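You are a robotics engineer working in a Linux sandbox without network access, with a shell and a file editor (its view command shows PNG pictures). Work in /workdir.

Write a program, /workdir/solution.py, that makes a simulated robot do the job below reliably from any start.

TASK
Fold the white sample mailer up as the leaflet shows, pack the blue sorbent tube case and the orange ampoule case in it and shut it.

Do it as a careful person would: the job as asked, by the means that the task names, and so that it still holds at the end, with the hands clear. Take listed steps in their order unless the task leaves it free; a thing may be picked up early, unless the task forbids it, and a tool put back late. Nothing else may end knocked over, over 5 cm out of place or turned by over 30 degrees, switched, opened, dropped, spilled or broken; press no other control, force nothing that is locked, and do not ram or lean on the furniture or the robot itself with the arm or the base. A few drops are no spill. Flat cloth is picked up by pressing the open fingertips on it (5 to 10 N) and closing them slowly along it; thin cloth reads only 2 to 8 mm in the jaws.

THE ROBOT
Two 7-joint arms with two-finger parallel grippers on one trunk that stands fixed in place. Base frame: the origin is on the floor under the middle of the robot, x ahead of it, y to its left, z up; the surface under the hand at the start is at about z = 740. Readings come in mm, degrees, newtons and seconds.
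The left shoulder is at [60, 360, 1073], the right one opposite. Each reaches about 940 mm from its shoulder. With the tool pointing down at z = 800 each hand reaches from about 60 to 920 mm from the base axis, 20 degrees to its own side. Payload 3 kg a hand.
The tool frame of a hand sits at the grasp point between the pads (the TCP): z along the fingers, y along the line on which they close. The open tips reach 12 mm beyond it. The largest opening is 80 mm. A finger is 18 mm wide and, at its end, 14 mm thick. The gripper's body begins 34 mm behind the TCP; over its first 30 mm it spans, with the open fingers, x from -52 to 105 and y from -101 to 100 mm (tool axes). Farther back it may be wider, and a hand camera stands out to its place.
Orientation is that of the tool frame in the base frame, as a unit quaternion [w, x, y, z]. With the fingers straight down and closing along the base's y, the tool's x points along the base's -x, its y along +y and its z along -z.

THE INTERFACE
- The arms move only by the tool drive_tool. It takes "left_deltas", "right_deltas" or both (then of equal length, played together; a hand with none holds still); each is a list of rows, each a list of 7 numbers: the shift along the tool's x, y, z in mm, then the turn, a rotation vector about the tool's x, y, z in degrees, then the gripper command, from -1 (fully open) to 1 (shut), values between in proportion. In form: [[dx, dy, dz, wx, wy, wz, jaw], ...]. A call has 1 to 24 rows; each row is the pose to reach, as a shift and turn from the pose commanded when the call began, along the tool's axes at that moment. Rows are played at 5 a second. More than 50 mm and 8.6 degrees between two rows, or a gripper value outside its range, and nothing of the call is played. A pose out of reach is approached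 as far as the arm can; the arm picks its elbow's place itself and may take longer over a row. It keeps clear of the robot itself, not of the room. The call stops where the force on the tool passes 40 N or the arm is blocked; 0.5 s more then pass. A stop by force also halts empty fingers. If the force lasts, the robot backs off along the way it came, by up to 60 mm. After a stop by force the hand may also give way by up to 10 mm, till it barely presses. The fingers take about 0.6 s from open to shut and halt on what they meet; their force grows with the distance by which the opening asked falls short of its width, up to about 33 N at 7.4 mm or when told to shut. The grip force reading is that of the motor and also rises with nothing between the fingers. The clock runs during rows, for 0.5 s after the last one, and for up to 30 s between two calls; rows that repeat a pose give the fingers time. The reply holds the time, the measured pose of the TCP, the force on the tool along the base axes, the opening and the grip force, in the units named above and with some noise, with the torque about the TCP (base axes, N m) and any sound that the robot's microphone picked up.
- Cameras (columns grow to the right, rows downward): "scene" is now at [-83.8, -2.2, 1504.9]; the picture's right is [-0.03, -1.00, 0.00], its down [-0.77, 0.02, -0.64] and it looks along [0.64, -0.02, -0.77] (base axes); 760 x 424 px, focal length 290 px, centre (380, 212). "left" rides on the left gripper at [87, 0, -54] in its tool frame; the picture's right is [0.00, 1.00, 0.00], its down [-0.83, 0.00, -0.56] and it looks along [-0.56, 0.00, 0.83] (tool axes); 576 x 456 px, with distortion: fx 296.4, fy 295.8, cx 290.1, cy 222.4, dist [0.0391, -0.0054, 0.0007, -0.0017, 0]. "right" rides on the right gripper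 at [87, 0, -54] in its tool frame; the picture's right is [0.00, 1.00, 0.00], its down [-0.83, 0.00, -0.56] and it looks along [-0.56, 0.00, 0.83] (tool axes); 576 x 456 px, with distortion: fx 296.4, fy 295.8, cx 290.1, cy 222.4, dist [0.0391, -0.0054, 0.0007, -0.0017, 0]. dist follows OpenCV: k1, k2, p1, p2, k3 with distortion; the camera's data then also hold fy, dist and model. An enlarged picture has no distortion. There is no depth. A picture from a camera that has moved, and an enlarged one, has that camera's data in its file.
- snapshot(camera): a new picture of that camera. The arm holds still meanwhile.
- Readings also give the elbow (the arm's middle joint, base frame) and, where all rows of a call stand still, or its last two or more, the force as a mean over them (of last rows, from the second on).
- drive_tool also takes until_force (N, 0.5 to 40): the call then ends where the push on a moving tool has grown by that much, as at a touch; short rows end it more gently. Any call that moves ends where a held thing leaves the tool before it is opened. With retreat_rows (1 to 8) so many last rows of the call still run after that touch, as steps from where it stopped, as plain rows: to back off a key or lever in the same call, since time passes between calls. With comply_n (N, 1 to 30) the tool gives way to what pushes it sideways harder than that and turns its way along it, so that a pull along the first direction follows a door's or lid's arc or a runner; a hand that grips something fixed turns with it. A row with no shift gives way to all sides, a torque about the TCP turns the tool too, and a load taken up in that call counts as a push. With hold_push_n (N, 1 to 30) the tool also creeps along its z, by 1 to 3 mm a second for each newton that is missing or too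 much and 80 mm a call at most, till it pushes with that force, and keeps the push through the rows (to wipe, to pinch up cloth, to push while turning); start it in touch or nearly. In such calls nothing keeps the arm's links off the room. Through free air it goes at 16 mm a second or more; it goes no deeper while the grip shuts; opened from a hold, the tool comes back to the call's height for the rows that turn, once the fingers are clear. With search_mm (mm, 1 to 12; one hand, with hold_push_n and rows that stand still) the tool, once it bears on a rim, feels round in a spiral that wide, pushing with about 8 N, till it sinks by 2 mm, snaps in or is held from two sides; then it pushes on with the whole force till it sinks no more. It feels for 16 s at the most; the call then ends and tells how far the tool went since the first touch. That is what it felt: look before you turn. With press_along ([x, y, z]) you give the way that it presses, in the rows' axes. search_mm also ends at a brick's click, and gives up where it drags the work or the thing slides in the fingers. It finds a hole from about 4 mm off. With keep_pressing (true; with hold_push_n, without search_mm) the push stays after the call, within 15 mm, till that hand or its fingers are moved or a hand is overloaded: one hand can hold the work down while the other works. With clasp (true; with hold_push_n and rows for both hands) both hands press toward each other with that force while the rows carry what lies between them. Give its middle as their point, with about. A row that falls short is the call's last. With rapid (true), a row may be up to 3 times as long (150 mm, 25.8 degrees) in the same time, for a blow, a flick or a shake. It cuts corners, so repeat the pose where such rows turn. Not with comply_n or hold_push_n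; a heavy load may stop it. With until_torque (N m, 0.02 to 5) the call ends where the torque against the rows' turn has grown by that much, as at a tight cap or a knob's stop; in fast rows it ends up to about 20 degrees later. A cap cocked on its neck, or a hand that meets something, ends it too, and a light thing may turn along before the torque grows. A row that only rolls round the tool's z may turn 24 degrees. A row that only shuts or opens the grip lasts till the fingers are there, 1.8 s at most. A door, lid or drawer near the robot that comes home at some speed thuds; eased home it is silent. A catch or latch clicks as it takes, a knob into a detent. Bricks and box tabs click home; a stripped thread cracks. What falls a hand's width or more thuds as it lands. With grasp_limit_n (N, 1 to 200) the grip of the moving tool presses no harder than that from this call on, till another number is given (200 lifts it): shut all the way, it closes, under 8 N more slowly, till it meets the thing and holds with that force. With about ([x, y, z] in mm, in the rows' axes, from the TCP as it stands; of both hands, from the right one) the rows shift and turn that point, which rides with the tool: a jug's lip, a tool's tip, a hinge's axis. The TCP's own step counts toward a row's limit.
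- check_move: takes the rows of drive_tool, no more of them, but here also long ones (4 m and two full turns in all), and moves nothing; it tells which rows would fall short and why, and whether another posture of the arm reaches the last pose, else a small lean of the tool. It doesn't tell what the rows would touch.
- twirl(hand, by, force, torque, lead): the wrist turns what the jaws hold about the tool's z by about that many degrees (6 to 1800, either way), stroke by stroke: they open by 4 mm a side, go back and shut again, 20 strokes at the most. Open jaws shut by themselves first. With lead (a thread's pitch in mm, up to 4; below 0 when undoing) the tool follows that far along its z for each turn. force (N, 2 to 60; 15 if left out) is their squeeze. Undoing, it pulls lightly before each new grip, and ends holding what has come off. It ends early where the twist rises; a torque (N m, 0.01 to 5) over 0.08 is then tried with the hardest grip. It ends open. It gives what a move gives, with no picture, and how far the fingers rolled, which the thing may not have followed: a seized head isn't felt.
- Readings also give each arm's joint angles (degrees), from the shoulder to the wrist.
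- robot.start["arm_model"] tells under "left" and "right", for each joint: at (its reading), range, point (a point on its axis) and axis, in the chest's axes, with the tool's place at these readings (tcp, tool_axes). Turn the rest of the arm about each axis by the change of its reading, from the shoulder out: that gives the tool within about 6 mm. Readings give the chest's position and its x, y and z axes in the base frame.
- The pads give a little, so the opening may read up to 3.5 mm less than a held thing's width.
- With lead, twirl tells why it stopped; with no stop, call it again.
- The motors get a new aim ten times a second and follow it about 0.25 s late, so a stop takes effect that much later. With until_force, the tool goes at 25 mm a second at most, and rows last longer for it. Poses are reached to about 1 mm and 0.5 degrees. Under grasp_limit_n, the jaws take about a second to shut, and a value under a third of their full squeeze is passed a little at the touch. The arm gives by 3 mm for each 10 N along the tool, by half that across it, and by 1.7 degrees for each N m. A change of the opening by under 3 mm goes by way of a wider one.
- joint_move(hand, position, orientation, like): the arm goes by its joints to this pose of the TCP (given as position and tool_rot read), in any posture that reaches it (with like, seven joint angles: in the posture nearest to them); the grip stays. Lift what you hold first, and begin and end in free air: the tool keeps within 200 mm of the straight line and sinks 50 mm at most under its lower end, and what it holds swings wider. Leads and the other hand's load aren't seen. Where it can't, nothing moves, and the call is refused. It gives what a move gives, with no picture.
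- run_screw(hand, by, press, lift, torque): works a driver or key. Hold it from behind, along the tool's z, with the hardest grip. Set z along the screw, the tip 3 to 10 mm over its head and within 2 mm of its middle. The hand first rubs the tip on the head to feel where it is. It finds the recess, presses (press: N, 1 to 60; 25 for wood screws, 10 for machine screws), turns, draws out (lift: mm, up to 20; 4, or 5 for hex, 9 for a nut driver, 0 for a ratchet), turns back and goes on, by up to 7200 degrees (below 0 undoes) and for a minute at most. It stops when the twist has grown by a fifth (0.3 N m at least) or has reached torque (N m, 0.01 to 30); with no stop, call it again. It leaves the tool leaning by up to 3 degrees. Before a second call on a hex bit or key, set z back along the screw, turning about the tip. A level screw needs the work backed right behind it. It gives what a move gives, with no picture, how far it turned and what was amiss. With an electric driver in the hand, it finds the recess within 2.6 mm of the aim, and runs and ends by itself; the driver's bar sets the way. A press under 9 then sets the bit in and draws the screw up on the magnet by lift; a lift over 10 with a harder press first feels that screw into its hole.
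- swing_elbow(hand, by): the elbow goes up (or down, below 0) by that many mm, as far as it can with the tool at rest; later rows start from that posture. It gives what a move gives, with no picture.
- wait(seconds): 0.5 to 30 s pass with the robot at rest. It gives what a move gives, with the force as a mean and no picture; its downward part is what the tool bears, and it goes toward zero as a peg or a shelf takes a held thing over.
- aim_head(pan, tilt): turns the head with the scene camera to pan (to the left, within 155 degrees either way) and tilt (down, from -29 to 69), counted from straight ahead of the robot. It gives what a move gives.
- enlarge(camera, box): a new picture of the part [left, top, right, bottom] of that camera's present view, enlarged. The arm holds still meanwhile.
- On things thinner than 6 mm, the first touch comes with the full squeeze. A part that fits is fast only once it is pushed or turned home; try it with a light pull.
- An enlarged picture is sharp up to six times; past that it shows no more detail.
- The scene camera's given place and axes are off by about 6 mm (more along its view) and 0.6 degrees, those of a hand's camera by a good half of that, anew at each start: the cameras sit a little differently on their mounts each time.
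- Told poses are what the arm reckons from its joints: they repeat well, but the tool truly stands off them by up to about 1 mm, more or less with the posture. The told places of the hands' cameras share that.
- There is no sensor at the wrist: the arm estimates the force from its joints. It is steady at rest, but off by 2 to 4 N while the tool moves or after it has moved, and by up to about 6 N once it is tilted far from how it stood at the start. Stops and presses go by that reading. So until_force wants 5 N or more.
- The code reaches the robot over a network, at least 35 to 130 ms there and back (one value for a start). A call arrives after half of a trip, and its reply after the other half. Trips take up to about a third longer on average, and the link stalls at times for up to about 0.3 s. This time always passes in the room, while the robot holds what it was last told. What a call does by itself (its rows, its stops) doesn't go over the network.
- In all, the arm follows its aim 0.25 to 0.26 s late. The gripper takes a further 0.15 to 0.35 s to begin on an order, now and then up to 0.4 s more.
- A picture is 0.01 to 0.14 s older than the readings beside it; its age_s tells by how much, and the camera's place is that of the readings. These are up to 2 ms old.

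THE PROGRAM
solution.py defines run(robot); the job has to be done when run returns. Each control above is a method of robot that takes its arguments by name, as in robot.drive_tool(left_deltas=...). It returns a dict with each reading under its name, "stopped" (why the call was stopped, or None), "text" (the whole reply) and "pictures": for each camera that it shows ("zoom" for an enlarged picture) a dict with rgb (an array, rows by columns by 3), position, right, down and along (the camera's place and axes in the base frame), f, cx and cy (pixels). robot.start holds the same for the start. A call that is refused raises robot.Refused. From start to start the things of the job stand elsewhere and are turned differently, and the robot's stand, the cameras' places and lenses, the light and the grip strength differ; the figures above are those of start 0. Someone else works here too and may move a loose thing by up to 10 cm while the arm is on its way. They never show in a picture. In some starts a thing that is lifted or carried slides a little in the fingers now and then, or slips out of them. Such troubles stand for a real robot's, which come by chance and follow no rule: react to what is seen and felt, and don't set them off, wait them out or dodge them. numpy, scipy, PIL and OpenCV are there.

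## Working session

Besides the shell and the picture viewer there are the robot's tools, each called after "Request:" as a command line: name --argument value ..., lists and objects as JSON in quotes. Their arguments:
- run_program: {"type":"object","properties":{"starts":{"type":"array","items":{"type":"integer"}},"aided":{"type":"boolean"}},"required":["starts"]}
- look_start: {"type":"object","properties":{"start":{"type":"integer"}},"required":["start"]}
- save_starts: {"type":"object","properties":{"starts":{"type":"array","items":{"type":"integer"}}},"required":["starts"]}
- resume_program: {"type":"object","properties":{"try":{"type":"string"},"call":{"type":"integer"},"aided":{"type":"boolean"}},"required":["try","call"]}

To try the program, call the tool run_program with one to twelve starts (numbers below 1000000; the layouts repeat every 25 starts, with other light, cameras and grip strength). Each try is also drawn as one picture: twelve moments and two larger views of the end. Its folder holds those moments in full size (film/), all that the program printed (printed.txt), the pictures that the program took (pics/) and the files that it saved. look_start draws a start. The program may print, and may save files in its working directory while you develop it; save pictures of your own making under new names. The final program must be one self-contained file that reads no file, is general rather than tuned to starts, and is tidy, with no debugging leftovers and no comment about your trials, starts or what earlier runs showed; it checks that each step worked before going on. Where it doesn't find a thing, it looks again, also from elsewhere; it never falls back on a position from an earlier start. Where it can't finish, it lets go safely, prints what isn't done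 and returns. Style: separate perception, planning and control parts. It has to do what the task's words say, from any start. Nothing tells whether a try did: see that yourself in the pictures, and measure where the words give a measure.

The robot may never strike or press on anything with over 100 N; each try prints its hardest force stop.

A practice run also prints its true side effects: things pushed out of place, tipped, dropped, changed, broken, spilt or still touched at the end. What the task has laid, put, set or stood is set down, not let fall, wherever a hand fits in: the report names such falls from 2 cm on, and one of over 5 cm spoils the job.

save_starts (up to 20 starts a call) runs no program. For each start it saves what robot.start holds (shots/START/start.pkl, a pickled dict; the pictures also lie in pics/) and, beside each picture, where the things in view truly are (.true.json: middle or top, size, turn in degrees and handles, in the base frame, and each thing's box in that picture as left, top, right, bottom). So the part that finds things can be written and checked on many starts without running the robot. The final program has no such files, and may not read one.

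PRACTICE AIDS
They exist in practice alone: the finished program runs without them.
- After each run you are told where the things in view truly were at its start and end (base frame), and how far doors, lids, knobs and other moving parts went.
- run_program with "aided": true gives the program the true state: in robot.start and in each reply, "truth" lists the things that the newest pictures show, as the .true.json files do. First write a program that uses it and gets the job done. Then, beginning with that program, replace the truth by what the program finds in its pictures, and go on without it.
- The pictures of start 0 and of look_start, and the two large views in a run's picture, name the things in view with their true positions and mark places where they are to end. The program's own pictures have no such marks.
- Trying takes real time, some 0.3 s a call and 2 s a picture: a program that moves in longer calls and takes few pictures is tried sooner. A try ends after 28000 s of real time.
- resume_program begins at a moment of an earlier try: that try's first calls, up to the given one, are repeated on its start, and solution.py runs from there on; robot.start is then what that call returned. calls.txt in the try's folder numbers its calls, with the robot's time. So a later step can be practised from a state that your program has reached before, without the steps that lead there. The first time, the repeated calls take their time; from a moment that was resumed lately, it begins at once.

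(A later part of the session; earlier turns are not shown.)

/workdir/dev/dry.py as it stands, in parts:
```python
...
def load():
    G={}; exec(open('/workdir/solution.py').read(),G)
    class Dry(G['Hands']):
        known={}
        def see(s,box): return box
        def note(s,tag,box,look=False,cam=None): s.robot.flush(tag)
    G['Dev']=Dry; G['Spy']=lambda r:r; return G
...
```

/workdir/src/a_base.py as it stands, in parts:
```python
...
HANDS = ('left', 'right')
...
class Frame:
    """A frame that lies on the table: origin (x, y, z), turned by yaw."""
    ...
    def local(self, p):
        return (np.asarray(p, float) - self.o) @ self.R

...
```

View /workdir/v.png

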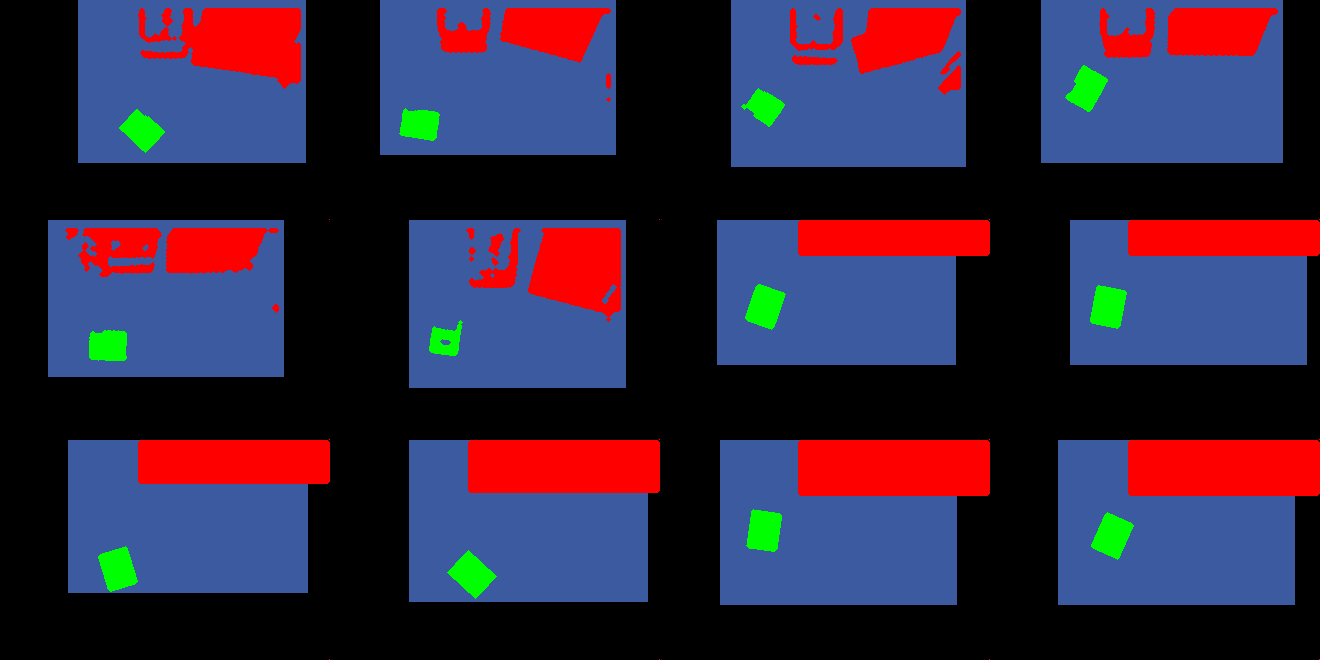

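Request:
run_program --starts '[0]' --aided true

```text
start 0: the program ran to its end; ended at 685 s after 309 calls; force stops 1, the hardest at 40 N; side effects: none; picture: runs/045_start0/film.png
truly, at the start (base frame, mm): white sample mailer middle [546.0, -134.0, 741.0], turned -93.0 degrees; blue sorbent tube case middle [584.0, 268.0, 752.0], turned 52.0 degrees; white sample mailer inside top [550.0, -134.0, 743.0], turned -93.0 degrees; orange ampoule case middle [650.0, 215.0, 752.0], turned 52.0 degrees; grey post tray middle [617.0, 242.0, 744.0], turned 52.0 degrees; white sample mailer right back ear middle [621.0, -252.0, 741.0], turned to 0.0 degrees (shut 90.0, open 0.0); white sample mailer right outer wall middle [538.0, -257.0, 741.0], turned to -0.0 degrees (shut 90.0, open 0.0); white sample mailer right wall top middle [536.0, -290.0, 741.0], turned to 0.0 degrees (shut 90.0, open 0.0); white sample mailer right lid wing middle [705.0, -247.0, 741.0], turned to 0.0 degrees (shut 90.0, open 0.0); white sample mailer right inner wall middle [534.0, -322.0, 741.0], turned to 0.0 degrees (shut 90.0, open 0.0); white sample mailer back wall middle [629.0, -139.0, 741.0], turned to -0.0 degrees (shut 90.0, open 0.0); white sample mailer left inner wall middle [557.0, 54.0, 741.0], turned to 0.0 degrees (shut 90.0, open 0.0); white sample mailer right front ear middle [457.0, -242.0, 741.0], turned to -0.0 degrees (shut 90.0, open 0.0); white sample mailer lid middle [711.0, -144.0, 741.0], turned to -0.0 degrees (shut 90.0, open 0.0); white sample mailer left wall top middle [555.0, 22.0, 741.0], turned to 0.0 degrees (shut 90.0, open 0.0); white sample mailer front wall middle [462.0, -129.0, 741.0], turned to 0.0 degrees (shut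 90.0, open 0.0)
truly, at the end (base frame, mm): white sample mailer middle [609.0, -176.0, 741.0], turned -87.0 degrees; blue sorbent tube case middle [584.0, 268.0, 752.0], turned 52.0 degrees; white sample mailer inside top [613.0, -176.0, 743.0], turned -87.0 degrees; orange ampoule case middle [650.0, 215.0, 752.0], turned 52.0 degrees; grey post tray middle [617.0, 242.0, 744.0], turned 52.0 degrees; white sample mailer right lid wing middle [674.0, -277.0, 853.0], turned to -0.4 degrees (shut 90.0, open 0.0); white sample mailer right wall top middle [612.0, -266.0, 801.0], turned to 88.5 degrees (shut 90.0, open 0.0); white sample mailer right front ear middle [581.0, -268.0, 771.0], turned to 89.4 degrees (shut 90.0, open 0.0); white sample mailer right outer wall middle [613.0, -270.0, 771.0], turned to 89.5 degrees (shut 90.0, open 0.0); white sample mailer right inner wall middle [612.0, -263.0, 772.0], turned to 90.8 degrees (shut 90.0, open 0.0); white sample mailer tuck flap middle [674.0, -173.0, 931.0], turned to 0.7 degrees (shut 90.0, open 0.0); white sample mailer front wall middle [553.0, -179.0, 771.0], turned to 87.7 degrees (shut 90.0, open 0.0); white sample mailer lid middle [669.0, -174.0, 853.0], turned to -0.7 degrees (shut 90.0, open 0.0)
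truly, parts that move: white sample mailer right back ear turns from 90 (shut) to 0 (open) degrees: 0 at the start, -35.7 to 146 on the way, 89.4 at the end; white sample mailer right outer wall turns from 90 (shut) to 0 (open) degrees: -0 at the start, -0.2 to 90.4 on the way, 89.5 at the end; white sample mailer right wall top turns from 90 (shut) to 0 (open) degrees: 0 at the start, -0.7 to 97.8 on the way, 88.5 at the end; white sample mailer right lid wing turns from 90 (shut) to 0 (open) degrees: 0 at the start, -0.4 to 0.1 on the way, -0.4 at the end; white sample mailer right inner wall turns from 90 (shut) to 0 (open) degrees: 0 at the start, 0 to 109.1 on the way, 90.8 at the end; white sample mailer back wall turns from 90 (shut) to 0 (open) degrees: -0 at the start, -0 to 149.9 on the way, 86.8 at the end; white sample mailer left inner wall turns from 90 (shut) to 0 (open) degrees: 0 at the start, 0 to 108.9 on the way, 60.9 at the end; white sample mailer right front ear turns from 90 (shut) to 0 (open) degrees: -0 at the start, -10.8 to 149 on the way, 89.4 at the end
cal [ 0.8 -1.2] 0.21999923548725064 [-3.2 -1.   3.5  0.2  0.   0.2]
   [17] shift right [ 546. -134.  -93.] [ 620. -180. -190.] 1005.0
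   [25] drift [0.3 0.3 4.5]
[48] t=105 front wall ok F27 F=0 ?
   > 61 stopped in row 4 (left hand): the force on the tool passed its limit at 40 N (the readings are from after the 
back wall: the right arm was stopped: stopped in row 4 (left hand): the force on the tool passed its limit at 40 N (the readings are from after the stop); the commanded pose is now the measured one
   [68] drift [-1.6 -9.5 -0.3]
[68] t=143 back wall FAIL F23 F=84 B=-0 
   [69] drift [-1.6 -9.5 -0.3]
[97] t=229 back wall ok F26 rbe=-18 F=83 B=90 
   [98] shift left [ 626. -172.  174.] [ 600. -180.  270.] 1001.0
[126] t=299 left front ear ok F6 rbe=-18 F=84 B=85 lfe=-1 ?
[151] t=358 left back ear ok F8 rbe=-18 F=84 B=83 lfe=84 lbe=0 ?
[169] t=399 right front ear ok F7 rfe=87 rbe=-18 F=84 B=80 lfe=84 lbe=83 
[194] t=459 right back ear ok F9 rfe=87 rbe=84 F=84 B=80 lfe=84 lbe=83 
   > 220 heard: click, click
[228] t=528 right side wall ok F9 ro=90 rt=89 ri=90 B=80 lfe=84 lbe=83 
[262] t=596 left side wall ok F10 lt=1 li=0 lfe=84 lbe=83 lo=1 ???
[284] t=644 left wing ok F7 lt=70 li=108 B=90 lbe=83 lo=1 lw=-0 ?
   > 288 stopped in row 5 (left hand): the force on the tool changed by as much as was asked; the commanded pose now li
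right wing: the left arm was stopped: stopped in row 5 (left hand): the force on the tool changed by as much as was asked; the commanded pose now lies on the row's line, as far along as the tool got
[292] t=657 right wing FAIL F3 lt=52 li=64 lfe=84 lbe=83 lo=43 rw=-0 lw=102 
   > 296 stopped in row 5 (left hand): the force on the tool changed by as much as was asked; the commanded pose now li
right wing: the left arm was stopped: stopped in row 5 (left hand): the force on the tool changed by as much as was asked; the commanded pose now lies on the row's line, as far along as the tool got
[300] t=671 right wing FAIL F4 lt=53 li=59 lfe=84 lbe=82 lo=41 rw=-0 
   > 304 stopped in row 5 (left hand): the force on the tool changed by as much as was asked; the commanded pose now li
right wing: the left arm was stopped: stopped in row 5 (left hand): the force on the tool changed by as much as was asked; the commanded pose now lies on the row's line, as far along as the tool got
[308] t=685 right wing FAIL F4 lt=53 li=60 lfe=84 lbe=81 lo=39 rw=-0 
TROUBLE the right wing is not done
real 1588
```

```bash
cd /workdir; cat > dev/lg.py <<'E'
import sys,glob,pickle,numpy as np
np.set_printoptions(precision=1,suppress=True,linewidth=200)
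exec(open('/workdir/src/a_base.py').read())
d=glob.glob(f'/workdir/runs/{sys.argv[1]}*')[0]; D=pickle.load(open(d+'/log.pkl','rb')); a,b=int(sys.argv[2]),int(sys.argv[3])
for r in D['log']:
    if a<=r['n']<=b:
        S=[s for s in D['shots'] if s['n']<r['n'] and 'true' in s]; B=Frame(*S[-1]['true']) if S else Frame(0,0,0)
        t=''
        for h in HANDS:
            w,x,y,z=r[h+'_tool_rot']; R=Rotation.from_quat([x,y,z,w]).as_matrix(); p=np.array(r[h+'_position'])
            if p[2]<1030: t+=f" {h[0]}{B.local(p+12*R[:,2])} F{np.array(r[h+'_force'])@B.R} g{r[h+'_finger_gap']:.1f}"+(f" q{np.round(r[h+'_joint angles']).astype(int)}" if len(sys.argv)>4 else '')
        print(r['n'],f"{r['t']:.0f}",t,'STOP' if r['stopped'] else '')
E
python3 dev/lg.py 045 49 62 q; python3 dev/lg.py 045 73 82;  python3 dev/lg.py 045 207 212; python3 dev/lg.py 045 241 250; sed -n '60,63p' runs/045_start0/calls.txt | cut -c1-300
```

```text
50 111  l[-0.4 -1.1 61.9] F[-0.2 -0.3  0.2] g80.0 q[ 18  63  34  72 -25  45 -45] 
52 114  l[-0.1 -1.5 14.2] F[ 0.3 -0.7  0.3] g80.0 q[ 20  68  33  69 -25  42 -46] 
53 115  l[-1.7 -0.3  5.1] F[ 7.2 -4.3 20.2] g80.0 q[ 20  70  32  67 -25  42 -46] 
55 120  l[-0.6 -1.3  5.1] F[ 6.1 -4.6 22.1] g80.0 q[ 20  70  32  67 -25  42 -46] r[  0.3 288.6  13.2] F[ 0.  -1.3  1.1] g40.0 q[-25  33  11 126 -16  23  93] 
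56 121  l[-0.7 -1.3  5.1] F[ 5.9 -3.8 21.5] g80.0 q[ 20  70  32  67 -25  42 -46] r[ -0.1 288.    0.6] F[-0.5 -1.2  1.3] g40.0 q[-24  35  10 125 -17  22  93] 
57 123  l[-0.7 -1.3  5.1] F[ 4.7 -3.  20.1] g80.0 q[ 20  70  32  67 -25  42 -46] r[  0.  280.6   0.3] F[-1.   3.5 -0.5] g40.0 q[-23  34  10 125 -17  22  94] 
58 124  l[-0.7 -1.3  5.1] F[ 4.1 -2.8 20.2] g80.0 q[ 20  70  32  67 -25  42 -46] r[  0.3 280.6   5.8] F[-0.6  4.6  0.9] g40.0 q[-22  33   8 130 -18  12  96] 
59 125  l[-0.8 -1.3  5.1] F[ 4.7 -3.5 20.6] g80.0 q[ 20  70  32  67 -25  42 -46] r[  0.7 279.2   5.1] F[-0.5  6.2  0.6] g40.0 q[-21  33   8 130 -17  12  98] 
60 126  l[-0.8 -1.3  5.1] F[ 4.8 -4.  20.3] g80.0 q[ 20  70  32  67 -25  42 -46] r[  0.8 280.2   5.1] F[-0.7  5.3  0.2] g40.0 q[-21  33   7 130 -16  12 100] 
61 128  l[-0.5  1.7  5.5] F[-1.   0.5  3.2] g80.0 q[ 21  70  32  67 -25  43 -47] r[  0.8 277.4   6.2] F[-0.4  3.2 -2.1] g40.0 q[-42  38  27 124  -3  25  80] STOP
62 129  l[-1.1 -1.7  5.3] F[ 2.2 -0.6  3. ] g80.0 q[ 20  70  32  67 -25  42 -46] r[  0.6 275.9   6.8] F[-1.4 -0.9 -0.8] g40.0 q[-42  38  27 124  -3  25  80] 
73 152  l[-1.6 -4.   5.1] F[ 7.3 -4.8 24. ] g80.0 
75 157  l[-1.  -4.1  5.1] F[ 6.6 -4.7 22.7] g80.0 r[ -0.3 287.7  12.8] F[-0.7  0.4  1.8] g40.0 
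76 158  l[-1.  -4.1  5.1] F[ 6.2 -4.6 22.9] g80.0 r[  0.4 287.9   0.7] F[-1.1  0.4  0.4] g40.0 
77 160  l[-1.1 -4.1  5.1] F[ 5.6 -4.3 22.8] g80.0 r[ -0.4 280.9   0.7] F[-0.9  5.3  0.9] g40.0 
78 161  l[-1.2 -4.1  5.1] F[ 5.9 -3.1 22.8] g80.0 r[ -0.5 280.4   5.7] F[-0.4  6.5  0.4] g40.0 
79 162  l[-1.2 -4.1  5.1] F[ 6.1 -3.6 22.4] g80.0 r[ -0.2 279.4   5.2] F[0.1 6.2 1.6] g40.0 
80 163  l[-1.5 -4.4  5. ] F[ 6.2 -4.2 22.3] g80.0 r[  0.6 280.6   5.1] F[-0.3  4.3  0.3] g39.9 
81 165  l[-1.6 -5.1  4.9] F[ 5.3 -6.  21.9] g80.0 r[  0.3 275.6   9.7] F[-2.9  5.9 -1.1] g40.0 
82 167  l[-1.9 -5.4  4.9] F[ 4.4 -5.8 21.1] g80.0 r[ -0.1 264.1  26.4] F[ 0.1  0.1 -3.6] g40.0 
207 486  l[-62.9 -56.   33.2] F[0.4 0.3 5.5] g2.8 r[244.4   0.7  39.3] F[-0.4  1.6 -2.7] g0.0 
208 488  l[-70.6 -53.4  61.8] F[-2.3  0.2  0.5] g2.8 r[244.3   0.5  39.5] F[ 0.1  1.7 -2.4] g0.0 
209 489  l[-70.6 -53.3  61.9] F[-2.8  1.   0. ] g2.8 r[201.9   0.2  26.9] F[ 1.6  1.9 -1.4] g0.0 
210 491  l[-62.4 -55.2  33.4] F[-2.6  1.6  6.8] g2.8 r[201.9  -0.2  26.5] F[ 1.5  2.  -3.8] g0.0 
211 495  l[-62.2 -55.6  33.2] F[-2.6  1.1  6.1] g2.8 r[152.8  -0.2  82.8] F[ 1.8  0.6 -3.2] g0.0 
212 498  l[-62.1 -55.6  33.2] F[-1.7  1.4  4.7] g2.8 r[105.9  -0.9  97.1] F[ 0.5  1.7 -0.3] g0.0 
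241 555  l[-247.7    1.2   38.8] F[-0.1  1.4  2.2] g0.0 r[ 59.1 -56.3  33.2] F[-2.  -1.   6.2] g2.8 
242 557  l[-247.7    0.9   38.6] F[-0.8  1.4  0.7] g0.0 r[ 66.2 -53.8  63. ] F[ 0.7  0.4 -1.1] g2.8 
243 558  l[-204.4    0.5   25.4] F[-1.6  1.2  1. ] g0.0 r[ 66.2 -53.7  63. ] F[-0.5  1.3 -0.6] g2.8 
244 560  l[-204.5    1.3   25.1] F[-2.   0.8 -0.4] g0.0 r[ 59.4 -56.   33.1] F[1.  0.1 3.9] g2.8 
245 564  l[-156.4    1.1   81.7] F[-2.9  0.6  0.9] g0.0 r[ 59.6 -55.9  33.1] F[ 0.9 -0.   4. ] g2.8 
246 566  l[-108.7    1.4   97. ] F[-1.1 -0.1  0.8] g0.0 r[ 59.6 -55.8  33.1] F[-0.1  0.1  3.3] g2.8 
247 568  l[-75.5   1.3  83.6] F[-2.5  0.9  2.3] g0.0 r[ 59.9 -55.8  33. ] F[0.5 2.  2.8] g2.8 
248 569  l[-94.1   1.3  74.8] F[-0.3 -0.2  3.2] g44.5 r[ 59.8 -55.9  33. ] F[0.6 0.5 4.4] g2.8 
249 571  l[-76.    1.3  56.2] F[-1.4  0.6  1. ] g44.5 r[ 59.8 -55.9  33. ] F[1.1 1.5 3.6] g2.8 
250 573  l[-77.    1.3  21.4] F[2.1 0.8 0.5] g44.5 r[ 59.2 -55.8  33. ] F[ 1.4 -0.   7.3] g2.8 
60 126.3 s drive_tool
61 127.8 s drive_tool
62 129.2 s drive_tool
63 130.4 s drive_tool
```

View /workdir/runs/045_start0/film.png

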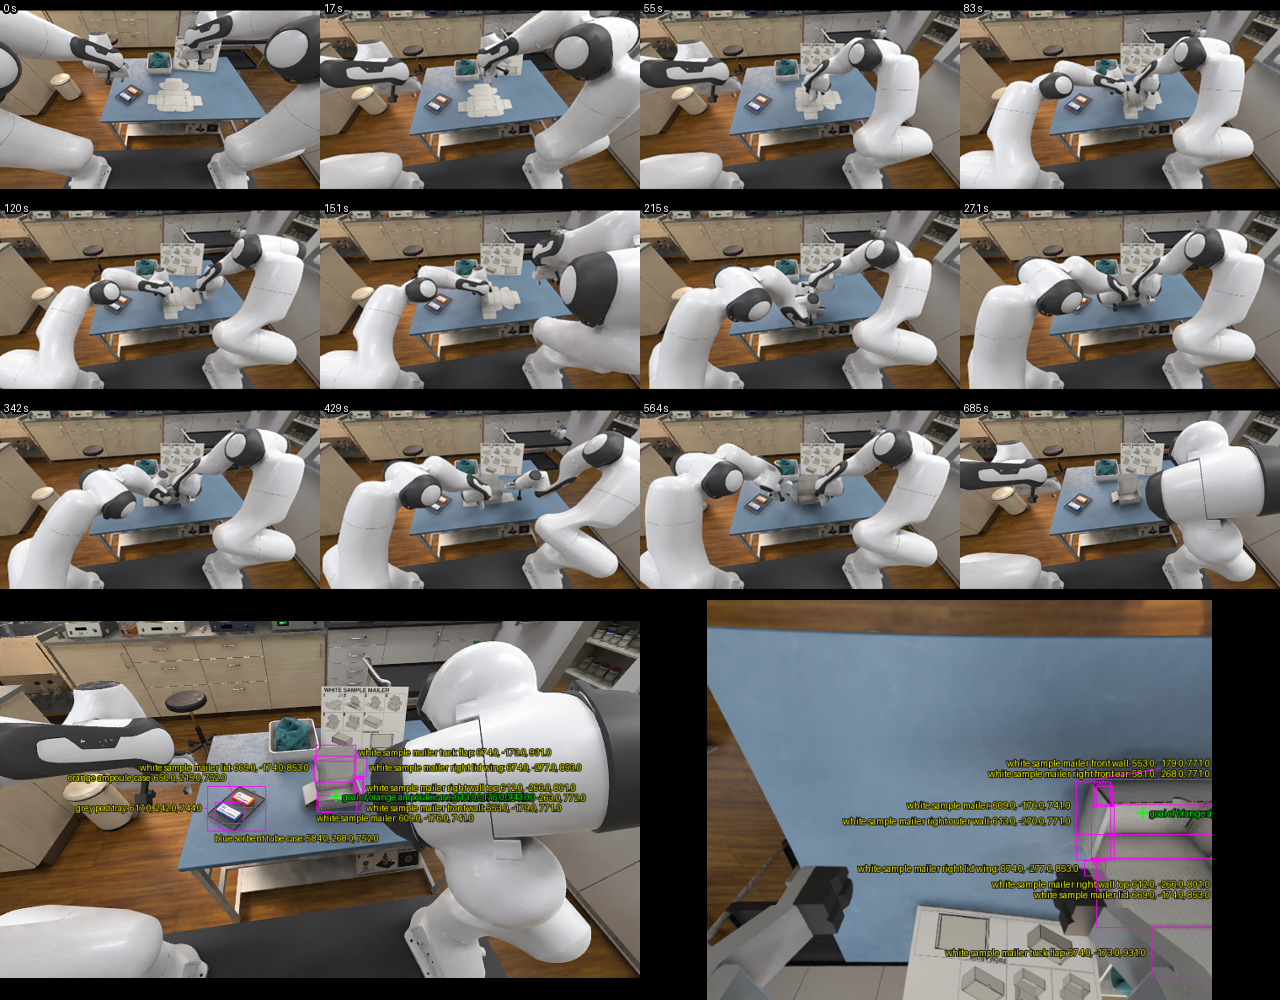

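```bash
cd /workdir; python3 dev/lg.py 045 213 223 | cut -c1-130; python3 dev/lg.py 045 235 240;  python3 dev/lg.py 045 250 257; python3 - <<'E'
import pickle
D=pickle.load(open('/workdir/runs/045_start0/log.pkl','rb'))
for s in D['shots']:
    if 196<s['n']<290: print(s['n'],s['tag'],s.get('true'),{k:v['now'] for k,v in s['truth'].items() if 'now' in v and ('left' in k or 'back w' in k or 'front w' in k)},s['reply']['right_joint angles'][:3])
E
ls runs/045_start0/pics | grep png | tr '\n' ' '
```

```text
213 499  l[-62.2 -55.5  33.4] F[-0.6  1.1  4.4] g2.8 r[72.2 -1.2 83.9] F[3.2 1.2 0.9] g0.0 
214 501  l[-62.2 -55.4  33.3] F[-3.5  0.2  5.3] g2.8 r[91.8 -0.8 74.9] F[-0.7  1.9  1.8] g44.2 
215 503  l[-62.2 -55.3  33.3] F[-0.6  2.4  3.9] g2.8 r[73.4 -0.9 55.9] F[ 1.1 -0.   0.9] g44.2 
216 505  l[-61.9 -55.5  33.3] F[-0.4  3.3  5. ] g2.8 r[74.6 -0.8 20.9] F[ 0.3 -0.6  1.7] g44.2 
217 507  l[-62.5 -55.5  33.3] F[-0.8  0.8  4.7] g2.8 r[89.8 -0.1 18.1] F[-0.8 -0.5  8.7] g10.3 
218 508  l[-62.5 -55.5  33.3] F[-1.6  0.5  5.8] g2.8 r[90.3 -0.1 17.9] F[-0.1  1.1  4.5] g9.1 
219 511  l[-62.2 -55.4  33.3] F[-1.6  0.5  5.1] g2.8 r[90.4 -0.2 18. ] F[0.  0.6 0.1] g30.1 
220 514  l[-62.1 -55.4  33.2] F[0.  0.7 5.1] g2.8 r[89.  -0.7 20.8] F[-0.1  0.5  0.3] g30.1 
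221 515  l[-62.  -55.4  33.2] F[-1.2 -0.4  5.9] g2.8 r[89.3 -0.7 81.3] F[ 0.2  0.9 -0.3] g30.1 
222 516  l[-62.  -55.5  33.2] F[-0.4  1.6  5.7] g2.8 r[198.6 -20.2 128.4] F[ 0.2 -0.6  0.1] g30.1 
223 517  l[-62.2 -55.5  33.2] F[0.5 0.8 4.5] g2.8 r[199.3 -20.5 127.9] F[0.4 0.1 0.8] g30.1 
236 543  l[-173.5  -23.    99.9] F[-0.1  1.9  1.6] g0.0 r[ 58.9 -56.2  33.3] F[-1.4  0.7  6.4] g2.8 
237 545  l[-93.7  25.   56.8] F[-0.9  0.3  1.3] g0.0 r[ 59.  -56.3  33.3] F[-1.7  0.6  3.3] g2.8 
238 547  l[-93.1  17.   51.8] F[-0.2  1.7  9. ] g0.0 r[ 59.  -56.3  33.3] F[-3.2  0.9  4.8] g2.8 
239 549  l[-93.7  -3.1  99.5] F[-1.5  1.7 -0.6] g0.0 r[ 59.  -56.3  33.3] F[-3.   0.2  4.5] g2.8 
240 550  l[-202.5  -16.   127. ] F[-0.4  1.4 -0.2] g0.0 r[ 59.2 -56.4  33.2] F[-0.9 -0.1  4.6] g2.8 
250 573  l[-77.    1.3  21.4] F[2.1 0.8 0.5] g44.5 r[ 59.2 -55.8  33. ] F[ 1.4 -0.   7.3] g2.8 
251 575  l[-89.9   1.2  18.9] F[ 2.8 -1.7  9.4] g10.9 r[ 58.2 -56.   33. ] F[-3.4  0.9  5.6] g2.8 
252 576  l[-90.7   1.4  18.5] F[ 3.5 -0.9  6.6] g9.1 r[ 58.2 -56.   32.9] F[-4.2  0.2  6.2] g2.8 
253 579  l[-90.7   1.   18.6] F[0.6 0.2 0.3] g30.0 r[ 58.6 -56.1  32.9] F[-2.7  1.1  6.2] g2.8 
254 581  l[-93.    1.4  19.9] F[-2.2  0.7 -1. ] g30.0 r[ 59.  -55.9  33. ] F[-2.7  1.4  6.2] g2.8 
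255 583  l[-92.3   1.3  79.8] F[-0.3  1.9 -0.1] g30.0 r[ 59.  -55.8  33. ] F[-3.2  1.2  7.6] g2.8 
256 584  l[-202.8  -19.5  126. ] F[ 0.3  1.  -0.9] g30.0 r[ 59.2 -55.9  33. ] F[-0.3  3.   4.3] g2.8 
257 585  l[-202.4  -18.5  125.8] F[0.1 0.6 0.1] g30.0 r[ 59.4 -56.2  33. ] F[ 0.6  3.  -0.1] g2.8 
000_left.png 000_right.png 000_scene.png 005_scene.png 006_zoom.png 010_zoom.png 014_zoom.png 017_zoom.png 020_zoom.png 021_zoom.png 024_zoom.png 032_zoom.png 034_zoom.png 038_zoom.png 062_zoom.png 063_zoom.png 066_zoom.png 069_zoom.png 087_zoom.png 088_zoom.png 090_zoom.png 094_zoom.png 123_zoom.png 124_zoom.png 127_zoom.png 137_zoom.png 139_zoom.png 143_zoom.png 156_zoom.png 157_zoom.png 160_zoom.png 164_zoom.png 184_zoom.png 185_zoom.png 188_zoom.png 192_zoom.png 204_zoom.png 205_zoom.png 207_zoom.png 212_zoom.png 232_zoom.png 233_zoom.png 235_zoom.png 239_zoom.png 268_zoom.png 269_zoom.png 272_zoom.png 276_zoom.png 305_zoom.png 306_zoom.png 308_zoom.png 312_zoom.png 328_zoom.png 329_zoom.png 331_zoom.png 336_zoom.png 337_zoom.png 340_zoom.png 345_zoom.png 346_zoom.png 348_zoom.png 353_zoom.png 354_zoom.png Traceback (most recent call last):
  File "<stdin>", line 4, in <module>
KeyError: 'right_joint angles'
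```

```bash
cd /workdir; for r in 032 033 034 035 036 037 038 039 040; do echo == $r; grep -A1 -E "heard|^\[[0-9]+\] (shut|open|pressed|squeez[a-z]*|press|home|deep[a-z]*|wig[a-z]*) " runs/${r}_start0/printed.txt | grep -v "^--" | sed -E 's/\?.*//; s/ z0 tilt0//; s/ t=[0-9]+//' | cut -c1-140 | head -14; done; sed -n '270,300p' runs/045_start0/calls.txt | tr '\n' ';'
```

```text
== 032
[125] shut l:e[ 1.3 -0.   1. ] F[3.2 0.5 2.4] g2.8 r:e[-0.6 -0.2  0. ] F[-4.4 -0.1  1.8] g18.4
      box [ 3.6 -0.2] -0.5 z1 tilt0 F=85 B=74 lfe=87 rfe=90 lbe=80 rbe=89 ro=90 rt=48 ri=118 
[127] open l:e[ 1.4 -0.   0.9] F[4.9 0.1 1.9] g2.8 r:e[-2.2  0.5  1.8] F[-4.5  1.5  4.2] g35.2
      box [ 3.6 -0.2] -0.5 F=85 B=75 lfe=87 rfe=89 lbe=80 rbe=89 ro=89 rt=42 ri=110 
== 033
[13] shut l:e[ 0.9 -0.3  0.8] F[2.8 2.8 2.6] g2.8 r:e[-5.7  1.9  8.7] F[-12.1  -1.7  18.4] g28.3
      box [ 3. -0.] 0.0 F=88 B=75 L=9 lfe=87 rfe=89 lbe=80 rbe=89 ro=89 rt=42 ri=113 
[14] shut l:e[ 0.9 -0.3  0.8] F[2.8 2.8 2.6] g2.8 r:e[-5.7  1.9  8.7] F[-12.1  -1.7  18.4] g28.3
      box [ 3. -0.] 0.0 F=88 B=75 L=9 lfe=87 rfe=89 ro=89 rt=42 ri=113 
[16] open l:e[-0.1  0.2  1. ] F[0.3 0.8 4.1] g2.8 r:e[-6.5  1.8  9.3] F[-2.5  1.9  2.2] g34.8
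      box [2.  0.2] 0.0 F=89 B=76 L=9 lfe=87 rfe=89 ro=89 rt=43 ri=109 
== 034
[105] shut l:e[1.1 0.1 2.3] F[0.2 0.9 3.9] g2.8 r:e[ 0.6 -1.5 -0.5] F[0.4 1.  0.9] g2.4
      box [1.8 1. ] 0.0 z2 tilt1 F=87 B=85 lfe=87 rfe=91 lbe=78 rbe=-3 lo=2 lt=1 ro=-1 rt=38 lw=28 rw=-1 
[107] open l:e[1.  0.2 2.3] F[0.3 1.  3.9] g2.8 r:e[ 0.6 -1.6 -0.5] F[0.  0.8 0.4] g34.4
      box [1.8 1. ] 0.0 z2 tilt1 F=87 B=85 lfe=87 rfe=87 lbe=78 rbe=-3 lo=2 lt=1 ro=-1 rt=38 lw=28 rw=-1 
== 035
== 036
[10] shut l:e[ 0.7 -0.5 31.8] F[-2.2  1.   2.7] g12.5 r:e[ 2.  -1.3  1.3] F[ 2.8 -0.4  4.9] g2.8
      box [ 2.4 -0.2] -0.5 F=88 B=81 lfe=89 rfe=86 lbe=89 rbe=82 lo=89 lt=72 li=98 
[12] pressed l:e[ 0.8 -0.5 37.8] F[-6.3 -2.4 12.8] g12.4 r:e[ 2.  -1.3  1.3] F[ 4.2 -0.2  5.3] g2.8
      box [ 2.4 -0. ] -0.5 F=88 B=81 lfe=89 rfe=86 lbe=89 rbe=82 lo=89 lt=72 li=99 
[14] open l:e[ 0.4 -1.  38. ] F[2.  0.6 1.8] g34.1 r:e[ 1.  -1.3  1.1] F[ 0.9 -0.4  6.5] g2.8
      box [ 1. -1.] 0.0 F=88 B=81 lfe=89 rfe=86 lbe=89 rbe=82 lo=86 lt=57 li=77 
== 037
[10] shut l:e[0.9 1.5 5.8] F[-2.8 -3.6 13.6] g9.0 r:e[ 1.  -1.5  1.3] F[ 0.4  3.3 -2.4] g2.8
      box [ 1.  -0.2] 0.0 z1 tilt0 F=88 B=81 lfe=90 rfe=86 lbe=90 rbe=82 lo=90 lt=68 li=112 
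[12] pressed l:e[ 1.   1.6 11.8] F[-3.4 -3.4 22.3] g9.0 r:e[ 0.9 -1.6  1.4] F[ 1.3  3.6 -1.3] g2.8
      box [ 1.  -0.2] 0.0 z1 tilt0 F=88 B=82 lfe=90 rfe=86 lbe=90 rbe=82 lo=90 lt=68 li=112 
[14] open l:e[ 1.2  1.5 12.4] F[2.5 0.6 1.5] g34.1 r:e[ 0.8 -1.5  1.2] F[-0.8  1.7 -1.2] g2.8
      box [ 1.  -0.8] 0.0 z1 tilt0 F=88 B=82 lfe=89 rfe=86 lbe=89 rbe=82 lo=89 lt=63 li=100 
== 038
[110] pressed l:e[ 0.5  0.5 10. ] F[-4.7 -3.4 20.6] g10.2 r:e[ 0.9 -0.9  1. ] F[0.9 1.3 2.3] g2.8
      box [-0.2 -0.8] 0.0 F=88 B=86 lfe=90 rfe=87 lbe=90 rbe=85 lo=90 lt=69 li=110 rt=1 
[112] shut l:e[0.4 0.7 9.8] F[-6.  -4.7 21.4] g9.1 r:e[ 1.2 -0.8  1. ] F[ 1.   2.7 -0.9] g2.8
      box [-0.  -0.2] 0.0 F=88 B=86 lfe=90 rfe=87 lbe=90 rbe=85 lo=90 lt=74 li=106 rt=1 
[114] open l:e[-0.1  0.6  9.8] F[0.1 1.7 0.4] g34.1 r:e[ 0.7 -0.6  0.9] F[1.  0.7 1.7] g2.8
      box [-0.4 -0.2] 0.0 z1 tilt0 F=88 B=86 lfe=90 rfe=87 lbe=90 rbe=85 lo=90 lt=76 li=104 rt=1 
== 039
   > 5 heard: click, click
[5] 8 l:e[ 0.9 -0.5  0.7] F[0.2 2.1 3.9] g34.1 r:e[ 0.7 -0.6  0.9] F[-0.5 -0.2  4.2] g2.8
== 040
   > 34 heard: click, click
[34] shut l:e[ 0.8 -0.1  0.9] F[ 0.1 -0.1  4.6] g2.8 r:e[ 0.3 -0.   2.8] F[-1.6  2.1  9.6] g9.1
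      box [ 0.2 -0. ] 0.0 F=88 B=86 lfe=89 rfe=90 lbe=89 rbe=90 lo=90 lt=88 li=91 ro=90 rt=80 ri=100 
[36] open l:e[0.8 0.  0.9] F[-0.1  0.7  3.6] g2.8 r:e[ 0.3 -0.2  2.9] F[-0.8  0.1  0.8] g30.1
      box [0.2 0.2] 0.0 z1 tilt0 F=88 B=86 lfe=89 rfe=90 lbe=89 rbe=89 lo=90 lt=88 li=91 ro=90 rt=80 ri=99 
[38] pressed l:e[0.8 0.1 0.9] F[-0.1  0.6  4.7] g2.8 r:e[ 0.3 -0.5 -0.9] F[-0.4  1.5 -0.4] g30.1
      box [0.2 0.2] 0.0 z1 tilt0 F=88 B=86 lfe=89 rfe=89 lbe=89 rbe=89 lo=90 lt=88 li=91 ro=90 rt=89 ri=90 
270 612.5 s drive_tool;271 616.7 s drive_tool;272 617.9 s drive_tool;273 620.8 s drive_tool;274 623.4 s wait;275 625.5 s drive_tool;276 627.5 s drive_tool;277 628.9 s drive_tool;278 629.7 s drive_tool;279 631.5 s drive_tool;280 632.9 s drive_tool;281 638.3 s drive_tool;282 639.0 s drive_tool;283 643.6 s drive_tool;284 643.7 s enlarge;285 643.9 s enlarge;286 647.9 s drive_tool;287 648.0 s enlarge;288 650.8 s drive_tool;289 652.2 s drive_tool;290 653.4 s drive_tool;291 657.4 s drive_tool;292 657.5 s enlarge;293 657.6 s enlarge;294 661.7 s drive_tool;295 661.8 s enlarge;296 664.6 s drive_tool;297 666.0 s drive_tool;298 667.2 s drive_tool;299 671.2 s drive_tool;300 671.3 s enlarge;
```

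```bash
cd /workdir; sed -n '/^def job/,$p' runs/039_start0/solution.py; cut -c1-170 runs/039_start0/printed.txt | head -20; grep -n "def astride_pose" -A4 runs/039_start0/solution.py;  grep -n "'down', box" -A12 runs/038_start0/solution.py | sed -n '/astride/p'
```

```text
def job(H):
    H.B=S=Frame(600,-200,-90)
    H.at['right']=wall_pose(S.moved(z=-2),'right',0)
    H.at['left']=astride_pose(S,'left',9,8,0,94.8).opened(34)
    H.note('start',S,True)
    p=H.at['left']
    H.move('left',p.shifted(Z*14),p.shifted(Z*14))
    H.note('up',S,True)
    for z in (8,5,2,0,-3):
        H.move('left',p.shifted(Z*z),p.shifted(Z*z))
        H.note(z,S,True)
    H.move('left',p.shifted(Z*20),p.shifted(Z*20))
    H.note('up',S,True)
[0] start t=0 l:e[-0.2  0.3  9.5] F[0.1 1.7 0.4] g34.1 r:e[ 0.6 -0.6  0.9] F[1.  0.7 1.7] g2.8
      box [-0.4 -0.2] 0.0 z1 tilt0 F=88 B=86 lfe=90 rfe=87 lbe=90 rbe=85 lo=90 lt=76 li=104 rt=1 ?T,rw
[3] up t=330 l:e[ 0.4 -0.6  0. ] F[ 0.2  0.2 -1.4] g34.1 r:e[ 0.7 -0.6  1. ] F[-1.3  1.1  0.3] g2.8
      box [-0.4 -0.2] 0.0 z1 tilt0 F=88 B=86 lfe=90 rfe=87 lbe=90 rbe=85 lo=90 lt=76 li=103 rt=1 ?T,rw
   > 5 heard: click, click
[5] 8 t=331 l:e[ 0.9 -0.5  0.7] F[0.2 2.1 3.9] g34.1 r:e[ 0.7 -0.6  0.9] F[-0.5 -0.2  4.2] g2.8
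      box [-0.4 -0.2] 0.0 z0 tilt0 F=88 B=86 lfe=90 rfe=87 lbe=89 rbe=85 lo=90 lt=80 li=99 rt=1 ?T,rw
[7] 5 t=332 l:e[ 1.2 -0.4  3.6] F[-0.4 -0.1  8.9] g34.1 r:e[ 0.7 -0.7  0.9] F[-1.5  1.9 -1.5] g2.8
      box [-0.4 -0.2] 0.0 z0 tilt0 F=88 B=86 lfe=90 rfe=87 lbe=90 rbe=85 lo=90 lt=80 li=99 rt=1 ?T,rw
[9] 2 t=333 l:e[ 2.1 -0.5  6. ] F[-2.2 -3.7 13.6] g34.1 r:e[ 0.7 -0.7  0.9] F[-1.1  2.1  1.4] g2.8
      box [-0.2 -0.2] 0.0 z0 tilt0 F=88 B=86 lfe=90 rfe=87 lbe=90 rbe=85 lo=90 lt=84 li=95 rt=1 ?T,rw
[11] 0 t=334 l:e[ 2.3 -0.5  7.5] F[-2.2 -3.4 15.5] g34.1 r:e[ 0.7 -0.7  0.9] F[-0.5  0.5  4.7] g2.8
      box [-0.2 -0.2] 0.0 z0 tilt0 F=88 B=86 lfe=90 rfe=87 lbe=90 rbe=85 lo=90 lt=88 li=92 rt=1 ?T,rw
[13] -3 t=335 l:e[ 2.7 -0.2 10.5] F[-4.1 -8.1 22.5] g34.1 r:e[ 0.7 -0.8  0.9] F[-0.9  5.7 -0.4] g2.8
      box [-0.2  0. ] 0.0 z0 tilt0 F=88 B=86 lfe=90 rfe=87 lbe=90 rbe=85 lo=90 lt=89 li=91 rt=1 ?T,rw
[15] up t=336 l:e[ 0.5 -0.4 -0.7] F[ 0.   1.  -1.5] g34.1 r:e[ 0.6 -0.9  0.9] F[-1.4  1.   2.4] g2.8
      box [-0.6 -0.2] 0.0 z1 tilt0 F=88 B=86 lfe=89 rfe=87 lbe=89 rbe=85 lo=90 lt=88 li=91 rt=1 ?T,rw
479:def astride_pose(box, hand, gap, height, roll=0.0, outer=95.5):
480-    """The outer pad at the outer wall."""
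481-    side = SIDE[hand]
482-    return box.pose((side * outer, 0, height), sided(hand, 270, 0, roll), gap, (0, -side * gap / 2, 12))
483-
513-    hands.move(hand, *[astride_pose(box, hand, gap, 17) for gap in (36, 28, 20, 20)])
515-    hands.move(hand, *[astride_pose(box, hand, gap, 17, 0, 94.8) for gap in (14, 9, 9, 9)])
517-    hands.move(hand, *[astride_pose(box, hand, 9, z, 0, 94.8) for z in (14, 11, 8, 8)])
```

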